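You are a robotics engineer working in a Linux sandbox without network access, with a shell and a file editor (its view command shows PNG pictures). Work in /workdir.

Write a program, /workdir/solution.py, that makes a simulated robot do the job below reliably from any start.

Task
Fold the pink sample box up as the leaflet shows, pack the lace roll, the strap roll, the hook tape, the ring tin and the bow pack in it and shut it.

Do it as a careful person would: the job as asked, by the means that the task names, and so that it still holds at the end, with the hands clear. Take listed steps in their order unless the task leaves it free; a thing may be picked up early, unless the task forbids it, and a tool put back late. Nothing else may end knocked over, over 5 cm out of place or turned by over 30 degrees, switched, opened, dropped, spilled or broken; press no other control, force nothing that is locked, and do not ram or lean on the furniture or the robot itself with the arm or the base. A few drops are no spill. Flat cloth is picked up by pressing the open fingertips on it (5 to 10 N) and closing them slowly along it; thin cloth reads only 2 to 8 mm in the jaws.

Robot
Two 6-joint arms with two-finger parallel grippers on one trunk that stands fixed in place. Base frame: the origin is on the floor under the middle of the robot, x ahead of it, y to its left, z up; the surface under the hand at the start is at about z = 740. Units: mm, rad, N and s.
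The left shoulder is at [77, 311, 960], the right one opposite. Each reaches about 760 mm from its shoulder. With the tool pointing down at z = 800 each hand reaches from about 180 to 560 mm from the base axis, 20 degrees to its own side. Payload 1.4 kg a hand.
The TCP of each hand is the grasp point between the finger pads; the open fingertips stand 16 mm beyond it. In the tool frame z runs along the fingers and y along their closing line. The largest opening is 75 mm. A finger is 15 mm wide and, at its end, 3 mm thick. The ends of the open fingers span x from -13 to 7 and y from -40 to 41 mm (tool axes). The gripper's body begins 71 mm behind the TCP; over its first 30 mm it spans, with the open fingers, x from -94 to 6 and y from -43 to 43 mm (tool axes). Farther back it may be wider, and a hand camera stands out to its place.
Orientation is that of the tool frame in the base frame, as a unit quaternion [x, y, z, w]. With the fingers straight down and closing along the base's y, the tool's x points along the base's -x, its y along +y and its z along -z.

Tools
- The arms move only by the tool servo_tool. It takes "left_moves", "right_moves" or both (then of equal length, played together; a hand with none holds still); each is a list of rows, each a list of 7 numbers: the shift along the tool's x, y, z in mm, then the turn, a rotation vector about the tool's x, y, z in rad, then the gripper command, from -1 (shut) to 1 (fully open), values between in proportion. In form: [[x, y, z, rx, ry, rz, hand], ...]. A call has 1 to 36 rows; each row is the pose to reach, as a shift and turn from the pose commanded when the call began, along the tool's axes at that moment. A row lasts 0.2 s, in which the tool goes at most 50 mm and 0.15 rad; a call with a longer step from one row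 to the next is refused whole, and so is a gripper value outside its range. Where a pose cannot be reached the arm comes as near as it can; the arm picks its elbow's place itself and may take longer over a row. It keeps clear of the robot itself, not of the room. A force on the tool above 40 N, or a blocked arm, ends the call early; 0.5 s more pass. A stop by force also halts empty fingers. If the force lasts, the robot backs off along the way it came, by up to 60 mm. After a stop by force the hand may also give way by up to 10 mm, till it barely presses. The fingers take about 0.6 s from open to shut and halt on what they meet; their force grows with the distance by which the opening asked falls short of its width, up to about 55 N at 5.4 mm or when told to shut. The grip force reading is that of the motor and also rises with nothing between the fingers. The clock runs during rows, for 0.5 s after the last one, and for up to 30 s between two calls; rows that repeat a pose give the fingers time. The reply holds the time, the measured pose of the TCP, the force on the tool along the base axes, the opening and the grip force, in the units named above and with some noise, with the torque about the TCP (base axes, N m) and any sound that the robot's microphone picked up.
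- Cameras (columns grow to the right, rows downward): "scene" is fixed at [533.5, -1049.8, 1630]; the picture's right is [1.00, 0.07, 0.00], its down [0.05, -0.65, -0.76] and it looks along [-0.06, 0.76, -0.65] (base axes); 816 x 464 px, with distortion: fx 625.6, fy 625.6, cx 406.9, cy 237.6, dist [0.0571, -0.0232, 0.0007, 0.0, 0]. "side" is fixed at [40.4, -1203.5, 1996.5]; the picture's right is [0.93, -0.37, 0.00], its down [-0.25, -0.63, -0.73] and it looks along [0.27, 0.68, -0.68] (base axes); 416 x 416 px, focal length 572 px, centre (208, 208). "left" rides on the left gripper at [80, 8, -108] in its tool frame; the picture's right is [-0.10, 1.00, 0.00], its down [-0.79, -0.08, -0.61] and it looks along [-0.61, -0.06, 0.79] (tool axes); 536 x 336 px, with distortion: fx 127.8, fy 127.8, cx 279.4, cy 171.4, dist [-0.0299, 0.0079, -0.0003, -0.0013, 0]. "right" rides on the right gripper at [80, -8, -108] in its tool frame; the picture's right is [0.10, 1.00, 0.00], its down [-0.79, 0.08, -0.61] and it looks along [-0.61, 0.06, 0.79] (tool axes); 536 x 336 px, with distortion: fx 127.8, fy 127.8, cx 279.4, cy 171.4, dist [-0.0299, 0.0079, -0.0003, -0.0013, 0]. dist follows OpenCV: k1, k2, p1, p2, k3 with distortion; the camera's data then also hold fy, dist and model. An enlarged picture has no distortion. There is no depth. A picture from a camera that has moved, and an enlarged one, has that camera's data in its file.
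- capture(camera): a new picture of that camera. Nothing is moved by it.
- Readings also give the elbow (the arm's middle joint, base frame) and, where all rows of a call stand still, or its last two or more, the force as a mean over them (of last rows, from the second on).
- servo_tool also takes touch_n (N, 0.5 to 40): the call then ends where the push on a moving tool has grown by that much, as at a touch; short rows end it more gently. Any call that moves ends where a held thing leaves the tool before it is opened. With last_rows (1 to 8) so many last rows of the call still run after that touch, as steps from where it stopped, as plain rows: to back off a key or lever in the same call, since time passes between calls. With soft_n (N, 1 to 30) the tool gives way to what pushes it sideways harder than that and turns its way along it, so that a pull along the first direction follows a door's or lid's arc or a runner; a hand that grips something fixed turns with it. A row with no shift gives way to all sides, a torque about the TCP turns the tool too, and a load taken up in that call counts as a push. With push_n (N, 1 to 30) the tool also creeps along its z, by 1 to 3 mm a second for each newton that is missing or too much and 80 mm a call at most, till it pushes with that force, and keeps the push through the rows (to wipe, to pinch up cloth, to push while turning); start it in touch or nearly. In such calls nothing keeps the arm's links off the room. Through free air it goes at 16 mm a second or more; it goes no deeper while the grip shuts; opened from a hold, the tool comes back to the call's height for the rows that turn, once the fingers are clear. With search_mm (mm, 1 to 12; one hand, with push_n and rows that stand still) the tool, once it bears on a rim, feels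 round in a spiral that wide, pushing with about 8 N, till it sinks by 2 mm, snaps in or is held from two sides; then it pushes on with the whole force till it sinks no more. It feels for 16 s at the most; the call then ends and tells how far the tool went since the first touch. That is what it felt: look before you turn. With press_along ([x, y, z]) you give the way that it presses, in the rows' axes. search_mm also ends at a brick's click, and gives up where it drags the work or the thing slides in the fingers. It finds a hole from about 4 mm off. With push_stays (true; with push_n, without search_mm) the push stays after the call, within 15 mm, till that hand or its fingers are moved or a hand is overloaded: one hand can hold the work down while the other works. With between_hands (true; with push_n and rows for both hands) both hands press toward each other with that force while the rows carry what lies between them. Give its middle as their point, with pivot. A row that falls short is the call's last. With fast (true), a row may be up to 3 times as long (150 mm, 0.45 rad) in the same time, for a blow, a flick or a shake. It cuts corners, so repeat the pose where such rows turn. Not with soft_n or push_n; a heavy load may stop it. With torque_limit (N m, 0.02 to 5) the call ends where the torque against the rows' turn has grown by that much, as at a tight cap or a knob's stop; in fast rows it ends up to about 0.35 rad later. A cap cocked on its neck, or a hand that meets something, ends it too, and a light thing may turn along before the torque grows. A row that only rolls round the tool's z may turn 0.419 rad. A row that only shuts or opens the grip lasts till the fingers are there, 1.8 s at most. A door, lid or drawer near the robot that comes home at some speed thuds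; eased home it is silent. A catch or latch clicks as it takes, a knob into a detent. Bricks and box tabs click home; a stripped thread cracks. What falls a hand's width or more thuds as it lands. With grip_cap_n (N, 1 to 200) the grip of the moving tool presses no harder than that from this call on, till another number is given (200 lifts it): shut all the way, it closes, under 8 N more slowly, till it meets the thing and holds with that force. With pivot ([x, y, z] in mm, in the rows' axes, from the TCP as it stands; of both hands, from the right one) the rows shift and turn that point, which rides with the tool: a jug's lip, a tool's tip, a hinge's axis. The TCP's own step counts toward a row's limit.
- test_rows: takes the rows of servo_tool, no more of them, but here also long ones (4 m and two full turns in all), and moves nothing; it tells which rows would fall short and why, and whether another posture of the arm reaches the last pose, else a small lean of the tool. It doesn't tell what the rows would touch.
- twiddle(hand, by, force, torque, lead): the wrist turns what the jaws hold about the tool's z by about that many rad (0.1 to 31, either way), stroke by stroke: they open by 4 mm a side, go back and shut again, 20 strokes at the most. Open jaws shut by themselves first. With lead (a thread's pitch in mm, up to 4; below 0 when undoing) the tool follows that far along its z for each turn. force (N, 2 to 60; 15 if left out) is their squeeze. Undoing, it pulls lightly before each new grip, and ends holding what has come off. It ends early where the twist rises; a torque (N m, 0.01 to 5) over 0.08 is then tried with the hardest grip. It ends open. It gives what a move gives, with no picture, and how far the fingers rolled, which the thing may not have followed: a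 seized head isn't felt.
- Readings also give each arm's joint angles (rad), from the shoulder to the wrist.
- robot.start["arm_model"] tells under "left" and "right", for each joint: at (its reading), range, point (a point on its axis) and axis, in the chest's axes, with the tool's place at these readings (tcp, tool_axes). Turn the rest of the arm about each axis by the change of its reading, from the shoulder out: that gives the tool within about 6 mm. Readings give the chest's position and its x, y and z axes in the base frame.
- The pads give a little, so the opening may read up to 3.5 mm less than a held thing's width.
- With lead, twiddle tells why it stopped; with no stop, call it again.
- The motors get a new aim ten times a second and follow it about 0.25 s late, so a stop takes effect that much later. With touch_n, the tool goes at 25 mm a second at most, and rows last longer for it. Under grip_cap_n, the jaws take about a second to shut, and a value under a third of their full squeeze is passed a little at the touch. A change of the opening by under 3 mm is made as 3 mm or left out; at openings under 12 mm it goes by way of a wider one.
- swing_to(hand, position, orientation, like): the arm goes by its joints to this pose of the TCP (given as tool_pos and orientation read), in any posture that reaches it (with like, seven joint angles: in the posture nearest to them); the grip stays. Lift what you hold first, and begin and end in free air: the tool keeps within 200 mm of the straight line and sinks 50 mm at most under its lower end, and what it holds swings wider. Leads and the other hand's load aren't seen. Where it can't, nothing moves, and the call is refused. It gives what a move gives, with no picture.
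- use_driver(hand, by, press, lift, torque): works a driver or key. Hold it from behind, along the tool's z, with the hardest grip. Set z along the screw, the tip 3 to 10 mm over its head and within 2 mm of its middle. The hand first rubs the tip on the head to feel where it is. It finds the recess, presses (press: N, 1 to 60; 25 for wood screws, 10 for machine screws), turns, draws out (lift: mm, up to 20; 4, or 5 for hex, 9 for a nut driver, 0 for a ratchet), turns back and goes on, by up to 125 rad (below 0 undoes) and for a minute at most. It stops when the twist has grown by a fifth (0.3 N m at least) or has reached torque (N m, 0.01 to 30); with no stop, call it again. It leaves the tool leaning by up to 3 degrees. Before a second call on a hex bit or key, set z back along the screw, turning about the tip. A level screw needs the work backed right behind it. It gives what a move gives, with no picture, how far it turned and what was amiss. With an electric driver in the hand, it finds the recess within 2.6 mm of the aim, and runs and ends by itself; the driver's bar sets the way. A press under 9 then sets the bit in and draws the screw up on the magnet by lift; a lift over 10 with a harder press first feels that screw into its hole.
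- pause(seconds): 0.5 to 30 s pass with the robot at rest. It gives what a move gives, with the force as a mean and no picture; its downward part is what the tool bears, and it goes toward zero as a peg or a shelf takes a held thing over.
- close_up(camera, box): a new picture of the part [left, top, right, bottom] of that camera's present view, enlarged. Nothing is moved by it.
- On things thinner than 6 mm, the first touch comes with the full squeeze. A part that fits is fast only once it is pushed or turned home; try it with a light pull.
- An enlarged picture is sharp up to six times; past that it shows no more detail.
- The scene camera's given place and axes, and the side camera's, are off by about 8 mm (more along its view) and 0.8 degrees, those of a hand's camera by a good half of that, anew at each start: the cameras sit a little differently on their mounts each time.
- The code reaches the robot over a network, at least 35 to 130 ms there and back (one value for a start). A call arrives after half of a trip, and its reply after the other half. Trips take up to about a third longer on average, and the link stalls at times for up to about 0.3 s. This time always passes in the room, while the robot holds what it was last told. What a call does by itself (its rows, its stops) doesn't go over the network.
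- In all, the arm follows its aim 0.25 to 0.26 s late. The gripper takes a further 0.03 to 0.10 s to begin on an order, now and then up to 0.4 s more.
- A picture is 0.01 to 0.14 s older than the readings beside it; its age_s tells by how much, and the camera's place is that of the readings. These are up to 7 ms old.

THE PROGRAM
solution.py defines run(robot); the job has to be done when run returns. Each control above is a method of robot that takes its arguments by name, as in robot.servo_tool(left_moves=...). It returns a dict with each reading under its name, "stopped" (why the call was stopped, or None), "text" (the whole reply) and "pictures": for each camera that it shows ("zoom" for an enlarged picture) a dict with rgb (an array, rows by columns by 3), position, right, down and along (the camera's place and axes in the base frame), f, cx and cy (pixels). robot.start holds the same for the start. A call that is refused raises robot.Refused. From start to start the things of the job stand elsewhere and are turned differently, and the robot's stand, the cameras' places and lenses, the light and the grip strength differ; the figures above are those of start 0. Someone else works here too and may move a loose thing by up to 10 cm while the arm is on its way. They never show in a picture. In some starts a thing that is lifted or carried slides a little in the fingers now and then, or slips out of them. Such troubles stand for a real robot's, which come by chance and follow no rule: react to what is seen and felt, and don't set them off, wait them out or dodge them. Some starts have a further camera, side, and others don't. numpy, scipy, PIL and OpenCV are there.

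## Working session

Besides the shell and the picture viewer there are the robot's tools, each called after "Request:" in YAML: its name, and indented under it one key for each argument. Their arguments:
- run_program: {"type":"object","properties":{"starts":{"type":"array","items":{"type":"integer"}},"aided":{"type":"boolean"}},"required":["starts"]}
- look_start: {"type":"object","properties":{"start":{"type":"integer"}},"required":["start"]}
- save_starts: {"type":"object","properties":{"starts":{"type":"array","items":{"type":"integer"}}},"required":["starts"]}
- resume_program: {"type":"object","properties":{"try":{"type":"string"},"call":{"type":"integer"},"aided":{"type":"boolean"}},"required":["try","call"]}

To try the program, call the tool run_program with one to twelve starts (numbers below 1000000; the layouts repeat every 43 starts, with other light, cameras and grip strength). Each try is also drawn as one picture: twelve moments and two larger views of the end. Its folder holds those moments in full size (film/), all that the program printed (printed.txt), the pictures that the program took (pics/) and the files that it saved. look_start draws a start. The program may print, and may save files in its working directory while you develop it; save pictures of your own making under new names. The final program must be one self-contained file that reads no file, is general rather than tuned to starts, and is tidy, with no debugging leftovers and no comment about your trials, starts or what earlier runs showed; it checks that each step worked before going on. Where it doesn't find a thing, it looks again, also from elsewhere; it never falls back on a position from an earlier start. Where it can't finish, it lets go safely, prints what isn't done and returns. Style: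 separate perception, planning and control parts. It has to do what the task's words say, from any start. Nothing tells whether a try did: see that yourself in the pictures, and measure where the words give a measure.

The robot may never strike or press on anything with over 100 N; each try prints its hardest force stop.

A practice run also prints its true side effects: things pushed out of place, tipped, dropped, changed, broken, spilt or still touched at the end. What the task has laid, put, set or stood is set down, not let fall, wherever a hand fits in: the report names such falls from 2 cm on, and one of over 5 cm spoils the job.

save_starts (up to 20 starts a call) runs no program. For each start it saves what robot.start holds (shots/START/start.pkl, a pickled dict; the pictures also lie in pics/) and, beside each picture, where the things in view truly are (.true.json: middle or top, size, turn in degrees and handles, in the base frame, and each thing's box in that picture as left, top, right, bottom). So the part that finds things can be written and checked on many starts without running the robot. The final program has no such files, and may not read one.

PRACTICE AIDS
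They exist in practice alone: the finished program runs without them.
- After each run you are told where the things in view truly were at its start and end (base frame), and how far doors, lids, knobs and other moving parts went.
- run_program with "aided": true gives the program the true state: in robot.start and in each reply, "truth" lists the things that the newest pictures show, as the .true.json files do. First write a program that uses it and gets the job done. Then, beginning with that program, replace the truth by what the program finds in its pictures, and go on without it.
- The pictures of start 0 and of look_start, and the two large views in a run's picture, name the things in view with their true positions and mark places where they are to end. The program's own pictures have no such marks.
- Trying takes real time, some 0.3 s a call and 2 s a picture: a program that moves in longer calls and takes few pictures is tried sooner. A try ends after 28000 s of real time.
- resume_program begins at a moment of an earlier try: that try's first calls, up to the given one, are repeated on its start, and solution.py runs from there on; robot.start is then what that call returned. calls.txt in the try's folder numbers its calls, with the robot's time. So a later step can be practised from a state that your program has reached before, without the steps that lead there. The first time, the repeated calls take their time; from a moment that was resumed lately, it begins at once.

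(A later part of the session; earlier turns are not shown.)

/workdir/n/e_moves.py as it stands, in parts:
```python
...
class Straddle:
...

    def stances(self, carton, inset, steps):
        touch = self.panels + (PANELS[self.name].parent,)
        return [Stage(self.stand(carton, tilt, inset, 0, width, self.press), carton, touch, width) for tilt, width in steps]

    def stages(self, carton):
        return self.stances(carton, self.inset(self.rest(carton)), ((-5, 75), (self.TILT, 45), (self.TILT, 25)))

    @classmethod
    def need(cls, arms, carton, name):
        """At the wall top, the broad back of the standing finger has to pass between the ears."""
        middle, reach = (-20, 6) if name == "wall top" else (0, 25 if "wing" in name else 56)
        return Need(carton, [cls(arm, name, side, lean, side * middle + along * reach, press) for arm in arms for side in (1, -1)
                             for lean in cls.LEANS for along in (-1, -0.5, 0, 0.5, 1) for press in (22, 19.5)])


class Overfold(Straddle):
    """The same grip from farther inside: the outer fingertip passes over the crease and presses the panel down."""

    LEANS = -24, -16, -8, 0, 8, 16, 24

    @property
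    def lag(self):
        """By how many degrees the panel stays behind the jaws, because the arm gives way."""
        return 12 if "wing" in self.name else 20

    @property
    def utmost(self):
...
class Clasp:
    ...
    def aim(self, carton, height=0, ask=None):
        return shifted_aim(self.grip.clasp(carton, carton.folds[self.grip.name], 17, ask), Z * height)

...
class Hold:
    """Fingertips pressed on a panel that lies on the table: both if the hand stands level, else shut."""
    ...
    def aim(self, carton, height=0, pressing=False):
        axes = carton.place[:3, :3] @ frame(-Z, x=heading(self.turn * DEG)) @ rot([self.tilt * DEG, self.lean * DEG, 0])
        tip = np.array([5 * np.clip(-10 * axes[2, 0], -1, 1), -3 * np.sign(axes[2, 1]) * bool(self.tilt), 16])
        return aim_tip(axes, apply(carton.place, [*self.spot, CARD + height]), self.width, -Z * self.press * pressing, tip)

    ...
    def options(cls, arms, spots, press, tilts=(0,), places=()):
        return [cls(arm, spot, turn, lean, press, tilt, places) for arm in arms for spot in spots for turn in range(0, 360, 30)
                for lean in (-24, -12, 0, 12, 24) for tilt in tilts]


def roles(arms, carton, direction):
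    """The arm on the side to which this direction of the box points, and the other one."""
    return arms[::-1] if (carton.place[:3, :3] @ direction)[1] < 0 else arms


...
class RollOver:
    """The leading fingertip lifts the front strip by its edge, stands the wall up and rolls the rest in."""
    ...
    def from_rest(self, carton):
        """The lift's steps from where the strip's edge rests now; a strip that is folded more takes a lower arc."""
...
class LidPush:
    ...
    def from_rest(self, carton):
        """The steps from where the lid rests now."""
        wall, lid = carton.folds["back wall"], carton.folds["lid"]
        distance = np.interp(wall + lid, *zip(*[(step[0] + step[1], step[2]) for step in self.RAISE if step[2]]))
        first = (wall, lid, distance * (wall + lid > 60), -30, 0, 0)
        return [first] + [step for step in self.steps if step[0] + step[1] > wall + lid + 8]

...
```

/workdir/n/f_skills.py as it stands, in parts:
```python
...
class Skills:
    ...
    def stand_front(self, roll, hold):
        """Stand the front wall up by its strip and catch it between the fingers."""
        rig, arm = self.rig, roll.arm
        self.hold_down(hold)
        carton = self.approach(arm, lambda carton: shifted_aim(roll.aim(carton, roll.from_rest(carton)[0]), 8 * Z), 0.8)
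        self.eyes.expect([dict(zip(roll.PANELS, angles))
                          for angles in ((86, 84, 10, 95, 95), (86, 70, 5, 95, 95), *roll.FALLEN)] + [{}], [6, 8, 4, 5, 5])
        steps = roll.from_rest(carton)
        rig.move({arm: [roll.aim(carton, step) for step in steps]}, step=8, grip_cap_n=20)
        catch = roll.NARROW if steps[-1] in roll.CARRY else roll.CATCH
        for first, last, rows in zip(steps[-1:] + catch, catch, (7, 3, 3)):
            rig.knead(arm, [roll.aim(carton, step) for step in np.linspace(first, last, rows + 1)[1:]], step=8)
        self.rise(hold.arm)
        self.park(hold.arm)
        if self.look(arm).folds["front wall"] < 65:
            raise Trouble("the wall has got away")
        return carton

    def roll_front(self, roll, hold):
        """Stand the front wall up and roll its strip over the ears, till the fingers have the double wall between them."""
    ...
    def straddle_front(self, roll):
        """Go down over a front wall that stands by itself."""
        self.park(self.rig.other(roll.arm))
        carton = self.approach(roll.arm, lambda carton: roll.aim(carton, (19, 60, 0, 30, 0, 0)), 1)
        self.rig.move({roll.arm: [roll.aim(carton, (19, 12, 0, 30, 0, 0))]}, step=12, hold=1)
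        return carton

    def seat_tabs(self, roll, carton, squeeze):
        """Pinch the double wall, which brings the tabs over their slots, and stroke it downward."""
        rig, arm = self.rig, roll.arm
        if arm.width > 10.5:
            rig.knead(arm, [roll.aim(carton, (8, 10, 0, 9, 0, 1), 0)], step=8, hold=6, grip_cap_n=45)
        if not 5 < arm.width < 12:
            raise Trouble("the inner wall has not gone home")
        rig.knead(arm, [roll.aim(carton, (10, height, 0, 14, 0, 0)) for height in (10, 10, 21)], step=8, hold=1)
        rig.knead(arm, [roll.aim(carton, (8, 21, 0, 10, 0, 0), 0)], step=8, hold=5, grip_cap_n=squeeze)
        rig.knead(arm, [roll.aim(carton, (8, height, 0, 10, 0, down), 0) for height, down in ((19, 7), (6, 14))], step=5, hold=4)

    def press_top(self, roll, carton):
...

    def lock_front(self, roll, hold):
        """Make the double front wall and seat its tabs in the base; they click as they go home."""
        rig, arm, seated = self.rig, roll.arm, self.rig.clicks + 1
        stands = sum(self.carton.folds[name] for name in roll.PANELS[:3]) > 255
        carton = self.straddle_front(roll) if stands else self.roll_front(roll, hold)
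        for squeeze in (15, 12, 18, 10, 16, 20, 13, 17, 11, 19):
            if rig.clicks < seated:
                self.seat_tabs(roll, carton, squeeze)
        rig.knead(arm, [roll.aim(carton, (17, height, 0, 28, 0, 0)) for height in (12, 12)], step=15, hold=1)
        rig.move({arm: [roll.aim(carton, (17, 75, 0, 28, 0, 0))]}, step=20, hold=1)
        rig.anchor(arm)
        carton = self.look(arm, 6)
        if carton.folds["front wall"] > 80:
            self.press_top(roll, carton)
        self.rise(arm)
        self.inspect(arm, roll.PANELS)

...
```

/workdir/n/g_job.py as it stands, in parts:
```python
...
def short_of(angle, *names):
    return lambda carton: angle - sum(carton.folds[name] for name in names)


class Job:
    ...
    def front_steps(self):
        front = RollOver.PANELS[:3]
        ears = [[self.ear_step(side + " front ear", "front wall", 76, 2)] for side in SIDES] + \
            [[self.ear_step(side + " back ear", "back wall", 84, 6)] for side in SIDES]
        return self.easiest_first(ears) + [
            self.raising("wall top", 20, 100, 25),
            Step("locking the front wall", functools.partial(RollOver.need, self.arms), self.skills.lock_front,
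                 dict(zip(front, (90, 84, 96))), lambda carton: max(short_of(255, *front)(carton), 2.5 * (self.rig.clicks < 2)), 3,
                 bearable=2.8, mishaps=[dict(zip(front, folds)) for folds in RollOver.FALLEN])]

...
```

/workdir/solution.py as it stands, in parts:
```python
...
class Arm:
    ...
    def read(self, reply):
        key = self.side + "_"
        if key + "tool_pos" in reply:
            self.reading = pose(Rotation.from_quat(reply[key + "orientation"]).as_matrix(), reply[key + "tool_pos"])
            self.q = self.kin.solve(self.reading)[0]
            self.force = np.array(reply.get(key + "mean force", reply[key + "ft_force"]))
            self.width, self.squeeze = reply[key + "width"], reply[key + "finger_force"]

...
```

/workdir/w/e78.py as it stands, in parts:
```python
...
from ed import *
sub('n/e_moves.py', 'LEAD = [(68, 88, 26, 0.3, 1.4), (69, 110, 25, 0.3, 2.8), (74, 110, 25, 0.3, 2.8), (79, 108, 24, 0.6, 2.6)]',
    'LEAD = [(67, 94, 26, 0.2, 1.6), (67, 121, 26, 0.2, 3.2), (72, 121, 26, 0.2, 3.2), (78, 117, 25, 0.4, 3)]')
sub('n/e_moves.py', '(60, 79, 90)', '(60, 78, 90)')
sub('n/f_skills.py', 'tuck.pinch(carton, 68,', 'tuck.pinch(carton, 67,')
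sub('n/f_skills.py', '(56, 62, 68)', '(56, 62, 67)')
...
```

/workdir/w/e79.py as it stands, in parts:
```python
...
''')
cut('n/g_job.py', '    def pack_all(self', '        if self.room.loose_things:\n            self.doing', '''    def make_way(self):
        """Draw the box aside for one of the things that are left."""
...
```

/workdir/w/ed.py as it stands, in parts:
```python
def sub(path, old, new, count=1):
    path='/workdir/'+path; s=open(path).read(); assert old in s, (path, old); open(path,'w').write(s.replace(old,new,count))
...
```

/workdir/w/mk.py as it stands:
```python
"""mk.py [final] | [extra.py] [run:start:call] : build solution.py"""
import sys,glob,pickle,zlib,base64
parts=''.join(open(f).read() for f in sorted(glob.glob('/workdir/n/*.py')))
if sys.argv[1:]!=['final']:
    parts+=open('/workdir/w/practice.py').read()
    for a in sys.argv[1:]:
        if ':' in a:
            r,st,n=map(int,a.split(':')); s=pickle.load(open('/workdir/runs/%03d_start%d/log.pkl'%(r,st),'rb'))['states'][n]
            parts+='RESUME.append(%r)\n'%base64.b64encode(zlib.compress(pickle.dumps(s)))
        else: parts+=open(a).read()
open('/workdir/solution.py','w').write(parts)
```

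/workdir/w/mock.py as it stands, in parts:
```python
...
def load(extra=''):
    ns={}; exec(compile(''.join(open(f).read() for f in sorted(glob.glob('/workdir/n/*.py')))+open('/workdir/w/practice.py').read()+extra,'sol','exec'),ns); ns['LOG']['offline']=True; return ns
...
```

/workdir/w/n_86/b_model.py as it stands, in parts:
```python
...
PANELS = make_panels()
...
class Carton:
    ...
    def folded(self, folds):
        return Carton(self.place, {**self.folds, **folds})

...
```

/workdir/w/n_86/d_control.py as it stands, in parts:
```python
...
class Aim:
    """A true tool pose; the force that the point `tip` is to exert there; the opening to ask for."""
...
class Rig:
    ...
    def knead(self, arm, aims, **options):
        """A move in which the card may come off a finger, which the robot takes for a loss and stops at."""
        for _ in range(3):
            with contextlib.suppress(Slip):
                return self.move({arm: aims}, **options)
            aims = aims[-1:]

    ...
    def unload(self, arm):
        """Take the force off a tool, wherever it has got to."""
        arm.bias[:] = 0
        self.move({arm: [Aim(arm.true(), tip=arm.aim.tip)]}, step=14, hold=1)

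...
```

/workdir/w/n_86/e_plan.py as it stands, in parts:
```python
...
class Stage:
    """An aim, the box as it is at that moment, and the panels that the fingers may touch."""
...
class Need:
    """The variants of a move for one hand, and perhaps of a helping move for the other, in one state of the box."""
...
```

```bash
cd /workdir && python3 - <<'E'
import sys; sys.path.insert(0,'w')
from ed import *
sub('n/f_skills.py','''        rig.knead(arm, [roll.aim(carton, (10, height, 0, 14, 0, 0)) for height in (10, 10, 21)], step=8, hold=1)
        rig.knead(arm, [roll.aim(carton, (8, 21, 0, 10, 0, 0), 0)], step=8, hold=5, grip_cap_n=squeeze)
        rig.knead(arm, [roll.aim(carton, (8, height, 0, 10, 0, down), 0) for height, down in ((19, 7), (6, 14))], step=5, hold=4)
''','''        rig.knead(arm, [Aim(None, 14)] * 2 + [roll.aim(carton, (10, 21, 0, 14, 0, 0))], step=8, hold=1)
        rig.knead(arm, [roll.aim(carton, (8, 21, 0, 10, 0, 0), 0)], step=8, hold=5, grip_cap_n=squeeze)
        rig.knead(arm, [roll.aim(carton, (8, height, 0, 10, 0, down), 0) for height, down in ((19, 7), (6, 14))], step=5, hold=4)
        with contextlib.suppress(Slip):
            rig.unload(arm)
''')
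sub('n/f_skills.py','''    def lock_front(self, roll, hold):''','''    def lock_front(self, roll, hold=None):''')
sub('n/f_skills.py','''        stands = sum(self.carton.folds[name] for name in roll.PANELS[:3]) > 255
        carton = self.straddle_front(roll) if stands else self.roll_front(roll, hold)
        for squeeze in (15, 12, 18, 10, 16, 20, 13, 17, 11, 19):
            if rig.clicks < seated:
                self.seat_tabs(roll, carton, squeeze)
        rig.knead(arm, [roll.aim(carton, (17, height, 0, 28, 0, 0)) for height in (12, 12)], step=15, hold=1)
''','''        carton = self.roll_front(roll, hold) if hold else self.straddle_front(roll)
        for squeeze in (14, 11, 16, 10, 12, 18, 10, 13, 11, 15):
            if rig.clicks < seated:
                self.seat_tabs(roll, carton, squeeze)
        rig.knead(arm, [Aim(None, 28)], hold=2)
''')
sub('n/e_moves.py','''    def stages(self, carton):
        steps = self.from_rest(carton)
        return [Stage(self.aim(carton, step), carton.folded({"front wall": step[6], "wall top": step[7], "inner wall": 0}), self.PANELS)
                for step in steps[1:-2:3] + steps[-1:] + self.CATCH[1:2]]

    @classmethod
    def need(cls, arms, carton):
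        arm, helper = roles(arms, carton, -Y)
        return Need(carton, [cls(arm, side, lean, along) for side in (1, -1) for lean in range(-24, 25, 8) for along in (-20, 0, 20)],
                    Hold.options([helper], list(itertools.product((-20, 0, 20), (20, 35))), 20, (-25, 0, 25)))
''','''    @classmethod
    def lack(cls, carton):
        """By how many degrees the wall and its strip fall short of standing by themselves."""
        return 255 - sum(carton.folds[name] for name in cls.PANELS[:3])

    def stages(self, carton):
        if self.lack(carton) < 0:
            return [Stage(self.aim(carton, (10, height, 0, 14, 0, 20)), carton, self.PANELS) for height in (10, 48)]
        steps = self.from_rest(carton)
        return [Stage(self.aim(carton, step), carton.folded({"front wall": step[6], "wall top": step[7], "inner wall": 0}), self.PANELS)
                for step in steps[1:-2:3] + steps[-1:] + self.CATCH[1:2]]

    @classmethod
    def need(cls, arms, carton):
        arm, helper = roles(arms, carton, -Y)
        holds = Hold.options([helper], list(itertools.product((-20, 0, 20), (20, 35))), 20, (-25, 0, 25))
        return Need(carton, [cls(arm, side, lean, along) for side in (1, -1) for lean in range(-24, 25, 8) for along in (-20, 0, 20)],
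                    holds if cls.lack(carton) >= 0 else ())
''')
sub('n/g_job.py','''lambda carton: max(short_of(255, *front)(carton), 2.5 * (self.rig.clicks < 2)), 3,''','''lambda carton: max(RollOver.lack(carton), 2.5 * (self.rig.clicks < 2)), 3,''')
E
grep -n -B8 -A8 "85 N" runs/086_start14/log.txt | cut -c1-250; grep -n -A3 -E "^ *39[4-8]" runs/086_start14/calls.txt | cut -c1-300 | head -20
```

```text
90-355/625s >> fold_ear Roll(r name=left front ear side=-1 lean=0 first=10) Hold(l lean=0 spot=(-40, 240) turn=240 tilt=0) cost 0.3
91-358/633s  see l  1.01/112/0.00 (390 -38 1) rbe=-10 | err [-0.   0.8  0.3] 0.6  0.1s
92-363/641s  see r  0.91/92/0.01 (390 -38 0)  | err [0.4 1.1 0.5] 0.1  0.5s
93-380/675s  see r  1.00/249/0.01 (388 -37 0) rfe=-10 lfe=82 | err [-0.9  2.2  0.2] 0.2  0.8s
94-380/675s == state: folding in the right front ear
95-380/675s >> fold_ear Roll(r name=right front ear side=1 lean=0 first=0) Hold(l lean=0 spot=(-40, 160) turn=240 tilt=0) cost 0.0
96-385/686s  see l  1.00/130/0.00 (387 -40 0)  | err [-1.3 -0.7 -0.3] 0.1  0.1s
97-390/695s  see r  0.97/170/0.01 (388 -39 0)  | err [-0.9 -0.5  0.3] 0.2  0.1s
98:397/711s NOTE ['stopped in row 30 (left hand): the force on the tool passed its limit at 85 N (the readings are from after the stop); the commanded pose is now the measured one']
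99:397/711s TROUBLE a move fell short: stopped in row 30 (left hand): the force on the tool passed its limit at 85 N (th
100-397/711s        395 r tip [ 100. -117.   25.] aim [ 100. -118.   25.] F [ 3.  1. -1.] ask 44 w 44.1/0
101-397/711s        396 r tip [ 101. -116.   28.] aim [ 100. -118.   25.] F [ 1. -0. -0.] ask 0 w 2.3/22
102-397/711s        397 r tip [ 73. -49.  29.] aim [ 73. -49.  29.] F [3. 0. 1.] ask 0 w 2.7/16
103-413/733s  see l  1.01/229/0.00 (397 -19 -1) rs=82 rfe=76 | err [-0.8 -1.   1.4] 0.1 ls:+2 0.9s
104-417/744s  see r  1.01/263/0.00 (398 -17 -1)  | err [0.3 0.7 0.5] 0.2 rs:-2 0.6s
105-428/757s  see l  1.00/215/0.01 (397 -18 0)  | err [-0.9 -0.3  0. ] 0.5  0.1s
106-428/757s  see r  0.99/236/0.02 (396 -19 -1)  | err [-1.8 -1.3  0.1] 0.0  0.1s
107-428/757s  things lace [2.  1.9] 0.47; strap [ 0.4 -2.7] 0.74; hook [0.  0.8] 0.88; ring [ 2.5 -3.1] 0.50; bow [0.6 0.6] -2 0.77
394:394 700.6 s servo_tool
395:395 701.6 s servo_tool
396:396 705.2 s servo_tool
397:397 711.8 s servo_tool
398:398 713.2 s servo_tool
399-399 714.2 s servo_tool
400-400 715.6 s servo_tool
401-401 717.0 s servo_tool
```

```bash
cd /workdir && grep -h -o "passed its limit at [0-9]* N" runs/0[6-9]*/log.txt | grep -v TROUBLE | sort | uniq -c; grep -H -E "NOTE.*passed its limit at ([5-9][0-9]|4[3-9]|1[0-9][0-9]) N" runs/*/log.txt | cut -c1-170
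```

```text
      2 passed its limit at 136 N
      2 passed its limit at 192 N
      2 passed its limit at 227 N
     22 passed its limit at 40 N
      2 passed its limit at 42 N
      2 passed its limit at 43 N
      2 passed its limit at 44 N
      2 passed its limit at 46 N
      2 passed its limit at 48 N
      4 passed its limit at 50 N
      2 passed its limit at 65 N
      2 passed its limit at 85 N
      2 passed its limit at 94 N
runs/061_start3/log.txt:507/951s NOTE ['stopped in row 2 (left hand): the force on the tool passed its limit at 65 N (the readings are from after the stop); the commanded
runs/061_start5/log.txt:97/171s NOTE ['stopped in row 17 (left hand): the force on the tool passed its limit at 46 N (the readings are from after the stop); the commanded
runs/061_start5/log.txt:528/897s NOTE ['stopped in row 2 (left hand): the force on the tool passed its limit at 44 N (the readings are from after the stop); the commanded
runs/078_start1/log.txt:175/330s NOTE ['stopped in row 9 (left hand): the force on the tool passed its limit at 50 N (the readings are from after the stop); the commanded
runs/078_start1/log.txt:567/1077s NOTE ['stopped in row 2 (left hand): the force on the tool passed its limit at 94 N (the readings are from after the stop); the commande
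runs/078_start1/log.txt:621/1181s NOTE ['stopped in row 2 (left hand): the force on the tool passed its limit at 192 N (the readings are from after the stop); the command
runs/078_start1/log.txt:674/1286s NOTE ['stopped in row 2 (left hand): the force on the tool passed its limit at 136 N (the readings are from after the stop); the command
runs/078_start1/log.txt:768/1467s NOTE ['stopped in row 2 (left hand): the force on the tool passed its limit at 43 N (the readings are from after the stop); the commande
runs/078_start4/log.txt:177/349s NOTE ['stopped in row 10 (left hand): the force on the tool passed its limit at 48 N (the readings are from after the stop); the commande
runs/082_start1/log.txt:151/268s NOTE ['stopped in row 2 (left hand): the force on the tool passed its limit at 50 N (the readings are from after the stop); the commanded
runs/086_start14/log.txt:397/711s NOTE ['stopped in row 30 (left hand): the force on the tool passed its limit at 85 N (the readings are from after the stop); the command
```

```bash
cd /workdir && grep -l "limit at 227" runs/*/log.txt; for k in "061_start3 507" "078_start1 175" "078_start1 567" "078_start1 621" "078_start4 177" "082_start1 151" "061_start5 97"; do set -- $k; echo "### $k"; grep -E "^$2/" -B3 runs/$1/log.txt | grep -v -E " see |NOTE" | cut -c1-200 | tail -6; done; grep -B4 -A5 "limit at 227" runs/*/log.txt | grep -v " see " | cut -c1-220 | head -12
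```

```text
runs/078_start6/log.txt
### 061_start3 507
473/877s >> lock_front RollOver(l name=front wall side=1 lean=0 along=20) Hold(r lean=12 spot=(20, 35) turn=300 tilt=0) cost 1.4
507/951s TROUBLE a move fell short: stopped in row 2 (left hand): the force on the tool passed its limit at 65 N (the
507/951s        505 l tip [-22. -62.  36.] aim [-20. -65.  32.] F [ 2. -1. -0.] ask 0 w 2.6/15
507/951s        506 l tip [-25. -73.  17.] aim [-20. -74.  12.] F [ 2. -1. 24.] ask 0 w 2.9/16
507/951s        507 l tip [-22. -83.   4.] aim [-22. -83.   4.] F [-7.  3. -0.] ask 28 w 24.7/0
### 078_start1 175
175/330s TROUBLE a move fell short: stopped in row 9 (left hand): the force on the tool passed its limit at 50 N (the
175/330s        173 l tip [ 45. -28.   6.] aim [ 50. -28.   3.] F [-1.  0. 24.] ask 75 w 74.4/0
175/330s        174 l tip [ 49. -30.   8.] aim [ 50. -28.   3.] F [ 4.  0. 24.] ask 45 w 44.4/0
175/330s        175 l tip [ 72. -35.  16.] aim [ 72. -35.  16.] F [-2. -0. -2.] ask 7 w 15.3/0
### 078_start1 567
567/1077s TROUBLE a move fell short: stopped in row 2 (left hand): the force on the tool passed its limit at 94 N (the
567/1077s        565 l tip [ 21. -65.  34.] aim [ 21. -66.  32.] F [-1.  1. -0.] ask 0 w 9.0/29
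567/1077s        566 l tip [ 22. -73.  29.] aim [ 22. -75.  12.] F [ 3. -0. 35.] ask 0 w 9.0/28
567/1077s        567 l tip [ 29. -88.   6.] aim [ 29. -88.   6.] F [1. 0. 0.] ask 28 w 27.9/0
### 078_start1 621
621/1181s TROUBLE a move fell short: stopped in row 2 (left hand): the force on the tool passed its limit at 192 N (th
621/1181s        619 l tip [ 23. -65.  34.] aim [ 23. -65.  31.] F [-0.  0. -0.] ask 0 w 9.0/28
621/1181s        620 l tip [ 24. -73.  30.] aim [ 23. -74.  11.] F [ 2. -0. 35.] ask 0 w 9.0/28
621/1181s        621 l tip [ 32. -89.   6.] aim [ 32. -89.   6.] F [-2.  2.  1.] ask 28 w 27.9/0
### 078_start4 177
177/349s TROUBLE a move fell short: stopped in row 10 (left hand): the force on the tool passed its limit at 48 N (th
177/349s        175 l tip [ 48. -24.   5.] aim [ 49. -28.   3.] F [-2.  2. 23.] ask 75 w 74.8/0
177/349s        176 l tip [ 50. -26.   6.] aim [ 49. -28.   3.] F [ 4.  0. 23.] ask 45 w 44.9/0
177/349s        177 l tip [ 77. -22.  15.] aim [ 77. -22.  15.] F [23. -1. 30.] ask 9 w 12.2/1
### 082_start1 151
132/232s   stroke dip 2 sq 16 peak 128 None 65.7/16 39.3/16 39.3/15 true 28
142/251s   stroke dip 2 sq 16 peak 128 None 63.3/11 34.5/14 34.5/13 true 38
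151/268s TROUBLE a move fell short: stopped in row 2 (left hand): the force on the tool passed its limit at 50 N (the
151/268s        149 l tip [ 73. -28.   3.] aim [ 70. -28.   3.] F [ 4.  1. 21.] ask 25 w 24.6/0
151/268s        150 l tip [ 78. -28.   7.] aim [ 70. -28.   3.] F [ 4. -0. 22.] ask 25 w 24.3/0
151/268s        151 l tip [ 91. -34.  24.] aim [ 91. -34.  24.] F [ 2. -1.  8.] ask 75 w 69.6/0
### 061_start5 97
85/145s   stroke dip 3 sq 16 peak 128 None 64.6/10 40.6/5 true 20
92/160s   stroke dip 2 sq 18 peak 128 None 67.5/16 38.7/13 true 28
97/171s TROUBLE a move fell short: stopped in row 17 (left hand): the force on the tool passed its limit at 46 N (th
97/171s        95 l tip [ 72. -29.   5.] aim [ 73. -28.   3.] F [-0. -1. 24.] ask 75 w 74.9/0
97/171s        96 l tip [ 72. -29.   4.] aim [ 73. -28.   3.] F [-1.  1. 23.] ask 23 w 65.0/11
97/171s        97 l tip [105. -26.  16.] aim [105. -26.  16.] F [11. -3.  4.] ask 23 w 28.8/5
runs/078_start6/log.txt-471/916s >> lock_front RollOver(l name=front wall side=1 lean=0 along=0) Hold(r lean=12 spot=(0, 35) turn=300 tilt=0) cost 2.8
runs/078_start6/log.txt:507/990s NOTE ['stopped in row 2 (left hand): the force on the tool passed its limit at 227 N (the readings are from after the stop); the commanded pose is now the measured one']
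runs/078_start6/log.txt:507/990s TROUBLE a move fell short: stopped in row 2 (left hand): the force on the tool passed its limit at 227 N (th
runs/078_start6/log.txt-507/990s        505 l tip [  1. -66.  36.] aim [  1. -65.  34.] F [-1.  0. -0.] ask 0 w 8.6/29
runs/078_start6/log.txt-507/990s        506 l tip [  1. -74.  33.] aim [  1. -73.  14.] F [ 1.  0. 30.] ask 0 w 8.6/30
runs/078_start6/log.txt-507/990s        507 l tip [  8. -82.   5.] aim [  8. -82.   5.] F [ 2. -0.  1.] ask 28 w 27.5/0
```

```bash
cd /workdir && ls runs/086_start14 runs/086_start14/film | head -40; cat runs/086_start14/printed.txt | cut -c1-250
```

```text
runs/086_start14:
calls.txt
film
film.png
log.pkl
log.txt
pics
printed.txt
solution.py

runs/086_start14/film:
00_0s.png
01_52s.png
02_103s.png
03_187s.png
04_297s.png
05_455s.png
06_682s.png
07_839s.png
08_1035s.png
09_1343s.png
10_1684s.png
11_1991s.png
bending up the right side: a move fell short: stopped in row 1 (left hand): the force on the tool passed its limit at 40 N (the readings are from after the stop); the commanded pose is now the measured one; trying again
folding in the right front ear: a move fell short: stopped in row 30 (left hand): the force on the tool passed its limit at 85 N (the readings are from after the stop); the commanded pose is now the measured one; trying again
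1086/1990s FINISHED
```

```bash
cd /workdir && python3 - <<'E'
import pickle
L=pickle.load(open('runs/086_start14/log.pkl','rb'))
for s in L['shots']:
    if 378<s['n']<430:
        T=s['truth']; print(s['n'], s['side'], ' '.join('%s%s%s'%(k.split()[0],[int(x) for x in T[k]['centre'][:2]],'' if k in s['fresh'] else '?') for k in ('pink sample box','lace roll','strap roll','hook tape','ring tin','bow pack') if k in T), [a['reading'][:3,3].round().tolist() for a in s['state']['arms']] if s['n']==390 else '')
        if s['n']==390: print([ (a['q'].round(2).tolist(), a['wanted'].round(2).tolist()) for a in s['state']['arms']])
E
```

```text
380 right pink[399, -35] lace[586, 453] strap[463, 572] hook[364, -332] ring[485, -332] bow[620, -156] 
385 left pink[399, -35] lace[586, 453] strap[463, 572] hook[364, -332] ring[485, -332] bow[620, -156] 
390 right pink[399, -35] lace[586, 453] strap[463, 572] hook[364, -332] ring[485, -332] bow[620, -156] [[351.0, 120.0, 757.0], [509.0, -150.0, 840.0]]
[([0.45, 0.58, 2.03, 0.51, 1.63, 1.48], [0.45, 0.63, 2.06, 0.51, 1.67, 1.48]), ([0.42, 0.85, 1.17, 1.02, 1.6, -1.18], [0.42, 0.85, 1.18, 1.02, 1.6, -1.18])]
413 left pink[408, -14] lace[586, 453] strap[463, 572] hook[364, -332] ring[485, -332] bow[620, -156] 
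417 right pink[408, -14] lace[586, 453] strap[463, 572] hook[364, -332] ring[485, -332] bow[620, -156] 
421 left pink[408, -14] lace[586, 453] strap[463, 572] hook[364, -332] ring[485, -332] bow[620, -156] 
422 left pink[408, -14] lace[586, 453] strap[463, 572] hook[364, -332] ring[485, -332] bow[620, -156] 
423 left pink[408, -14] lace[586, 453] strap[463, 572] hook[364, -332] ring[485, -332] bow[620, -156] 
426 right pink[408, -14] lace[586, 453] strap[463, 572] hook[364, -332] ring[485, -332] bow[620, -156] 
427 right pink[408, -14] lace[586, 453] strap[463, 572] hook[364, -332] ring[485, -332] bow[620, -156] 
428 right pink[408, -14] lace[586, 453] strap[463, 572] hook[364, -332] ring[485, -332] bow[620, -156] 
```

View /workdir/runs/086_start14/film/06_682s.png

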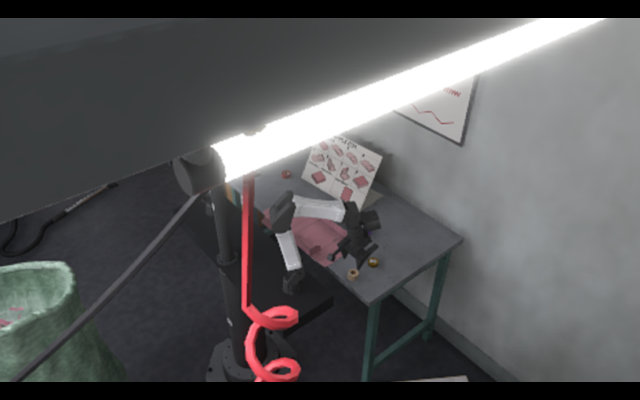

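```bash
cd /workdir && python3 - <<'E'
import sys; sys.path.insert(0,'w')
from ed import *
sub('n/f_skills.py',"for step in steps]}, step=8, grip_cap_n=20)","for step in steps]}, step=6, grip_cap_n=20)")
E
cat w/mocks.sh; ls w/*.py | tr '\n' ' '; cat w/mock.py | head -120
```

```text
#!/bin/bash
cd /workdir; export OMP_NUM_THREADS=1
echo "$@" | tr ' ' '\n' | xargs -P 2 -I{} sh -c 'timeout 900 python3 w/mock.py {} > w/mocks/{}.txt 2>&1'
w/base.py w/cam.py w/cam0.py w/col.py w/draw.py w/e1.py w/e10.py w/e11.py w/e12.py w/e2.py w/e3.py w/e4.py w/e5.py w/e6.py w/e7.py w/e75.py w/e76.py w/e77.py w/e78.py w/e79.py w/e8.py w/e80.py w/e81.py w/e82.py w/e83.py w/e84.py w/e85.py w/e9.py w/ed.py w/fit0.py w/from_lock.py w/hist.py w/lg.py w/maps.py w/maps2.py w/mk.py w/mock.py w/mont.py w/o1.py w/o2.py w/o3.py w/o4.py w/o5.py w/o6.py w/o7.py w/o8.py w/o9.py w/ov.py w/peeps.py w/practice.py w/prim.py w/q1.py w/q2.py w/q3.py w/rp.py w/sh.py w/snap.py w/sol_058.py w/t1.py w/t2.py w/t3.py w/t4.py w/t5.py w/t6.py w/t7.py w/t8.py w/t9.py w/tabs.py w/tc.py w/tk.py w/v.py w/verbose.py w/x1.py w/x2.py w/x3.py w/y1.py w/y2.py w/z1.py w/z2.py w/z3.py w/z4.py w/z5.py w/z6.py w/z7.py w/z8.py w/z9.py """Kinematic mock: eyes are stubbed, folds take the expected result. mock.py start"""
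import sys,pickle,json,numpy as np,glob,time
from scipy.spatial.transform import Rotation as Rot
def load(extra=''):
    ns={}; exec(compile(''.join(open(f).read() for f in sorted(glob.glob('/workdir/n/*.py')))+open('/workdir/w/practice.py').read()+extra,'sol','exec'),ns); ns['LOG']['offline']=True; return ns
def truth(n):
    th={}
    for f in glob.glob('/workdir/shots/%d/pics/*.true.json'%n):
        for t in json.load(open(f))['things']: th[t['name']]=t
    return th
class Mock:
    class Refused(Exception): pass
    def __init__(s,n):
        s.start=pickle.load(open('/workdir/shots/%d/start.pkl'%n,'rb')); s.r={k:v for k,v in s.start.items() if k not in('pictures','arm_model','truth')}; s.r['time_s']=0; s.shut=3
    def servo_tool(s,**k):
        for side in ('left','right'):
            rows=k.get(side+'_moves')
            if not rows: continue
            assert len(rows)<=36; a=np.array([[0]*7]+rows); assert abs(a[:,6]).max()<=1
            assert np.linalg.norm(np.diff(a[:,:3],axis=0),axis=1).max()<=50,'step'
            assert (Rot.from_rotvec(a[:-1,3:6]).inv()*Rot.from_rotvec(a[1:,3:6])).magnitude().max()<=0.15,'turn'
            R=Rot.from_quat(s.r[side+'_orientation']); r=rows[-1]
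            s.r[side+'_tool_pos']=list(np.array(s.r[side+'_tool_pos'])+R.apply(r[:3])); R=R*Rot.from_rotvec(r[3:6]); s.r[side+'_orientation']=list(R.as_quat())
            s.r[side+'_width']=max((r[6]+1)*37.5,s.shut); n=len(rows)
        s.r['time_s']+=0.2*n+0.7
        return dict(s.r,stopped=None,text='time_s')
    def pause(s,seconds): s.r['time_s']+=seconds; return dict(s.r,stopped=None,text='time_s')
def setup(n,ns,edge=None):
    m=Mock(n); job=ns['Job'](m); ns['LOG']['job']=job; th=truth(n); b=th['pink sample box']; level=ns['level']; e=job.eyes
    e.carton=ns['Carton'](level(*b['centre'][:2],740,b['yaw']*np.pi/180))
    for t in job.room.things: t.place=level(*th[t.name]['centre'][:2],740,th[t.name]['yaw']*np.pi/180)
    try: vars(job.room).update(json.load(open('/workdir/w/rooms.json'))[str(n)])
    except Exception: job.room.near_edge=edge or 260; job.room.leaflet_foot=job.room.near_edge+400; job.room.leaflet_span=(-150,250); job.room.ends=(-520,640)
    def look(arm,drift=3):
        e.carton=e.carton.folded(e.outcomes[0]); e.outcomes=[{}]; e.room.rivals=[]; ns['LOG']['looks']=ns['LOG'].get('looks',0)+1; return e.carton
    job.skills.look=look; job.skills.refind=lambda a,t,r:setattr(t,"seen",True); job.take_stock=lambda:None
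    old=job.skills.transfer
    def transfer(pick,put):
        m.shut=pick.span; old(pick,put); m.shut=3
    job.skills.transfer=transfer
    old2=job.skills.lock_front
    def lock(*a):
        m.shut=10; old2(*a); m.shut=3
    job.skills.lock_front=lock
    return m,job
if __name__=='__main__':
    ns=load(); m,job=setup(int(sys.argv[1]),ns); t=time.time()
    try: job.fold_and_pack()
    finally: pickle.dump(ns['LOG']['states'],open('/workdir/w/mocks/%s.pkl'%sys.argv[1],'wb'))
    print('cpu',time.time()-t,'calls',ns['LOG']['n'],'looks',ns['LOG']['looks'])
```

```bash
cd /workdir && sed -i 's/        m.shut=10; old2(\*a); m.shut=3/        m.shut=10; old2(*a); m.shut=3; job.rig.clicks=2/' w/mock.py && bash w/mocks.sh 15 16 17 18 && for s in 15 16 17 18; do echo "## $s"; grep -E "wall top|lock_front|TROUBLE|Trouble|Error|cpu|best_place" w/mocks/$s.txt | grep -v state | cut -c1-150; done
```

```text
## 15
248/505s best_place from cost 10.0: (array([370.,   0.]), -170) ['bow pack'] 24s
304/612s >> raise_panel Straddle(l name=wall top side=1 lean=0 along=-14) 20 100 cost 0.1
321/643s >> lock_front RollOver(l name=front wall side=1 lean=-8 along=0) Hold(r lean=12 spot=(20, 35) turn=300 tilt=0) cost 2.3
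494/1020s best_place from cost 17.5: (array([410.,   0.]), 150) [] 7s
645/1334s best_place from cost 2.7: (array([450.,  40.]), 160) [] 46s
cpu 92.88128519058228 calls 835 looks 108
## 16
86/172s best_place from cost 23.4: (array([350.,  80.]), -140) [] 2s
235/466s best_place from cost 10.0: (array([370.,  80.]), 170) [] 34s
295/590s >> raise_panel Straddle(l name=wall top side=1 lean=0 along=-14) 20 100 cost 0.0
312/620s best_place from cost 3.4: (array([350.,  80.]), -170) [] 49s
323/638s >> lock_front RollOver(l name=front wall side=1 lean=-8 along=0) Hold(r lean=12 spot=(20, 35) turn=300 tilt=0) cost 2.5
507/1024s best_place from cost 21.8: (array([490.,  40.]), 160) ['hook tape'] 6s
819/1652s best_place from cost 2.4: (array([470.,  40.]), 170) [] 5s
cpu 114.64140033721924 calls 896 looks 112
## 17
92/182s best_place from cost 14.1: (array([410., 130.]), 140) [] 1s
236/484s best_place from cost 2.4: (array([390.,   0.]), -170) ['hook tape', 'bow pack'] 47s
336/682s >> raise_panel Straddle(l name=wall top side=1 lean=0 along=-23.0) 20 100 cost 0.1
353/713s >> lock_front RollOver(l name=front wall side=1 lean=-8 along=0) Hold(r lean=12 spot=(20, 35) turn=300 tilt=0) cost 2.3
535/1105s best_place from cost 19.7: (array([410.,   0.]), 150) [] 7s
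686/1420s best_place from cost 2.7: (array([450.,  40.]), 160) [] 48s
cpu 121.37013053894043 calls 875 looks 110
## 18
0/0s best_place from cost 13.9: (array([450., 130.]), 171) ['lace roll'] 1s
142/276s best_place from cost 33.3: (array([350., 130.]), -140) [] 4s
291/571s best_place from cost 10.0: (array([390.,  40.]), 170) [] 38s
352/699s >> raise_panel Straddle(l name=wall top side=1 lean=0 along=-14) 20 100 cost 0.1
369/730s >> lock_front RollOver(l name=front wall side=1 lean=-8 along=0) Hold(r lean=12 spot=(20, 35) turn=300 tilt=0) cost 2.7
554/1121s best_place from cost 15.3: (array([490.,  40.]), 160) [] 4s
828/1687s best_place from cost 2.4: (array([470.,  40.]), 170) [] 6s
cpu 72.19315123558044 calls 905 looks 118
```

```bash
cd /workdir && python3 w/mk.py && python3 -c "import ast;ast.parse(open('solution.py').read())" && rm -rf w/n_96 && cp -r n w/n_96
```

```text
(no output)
```

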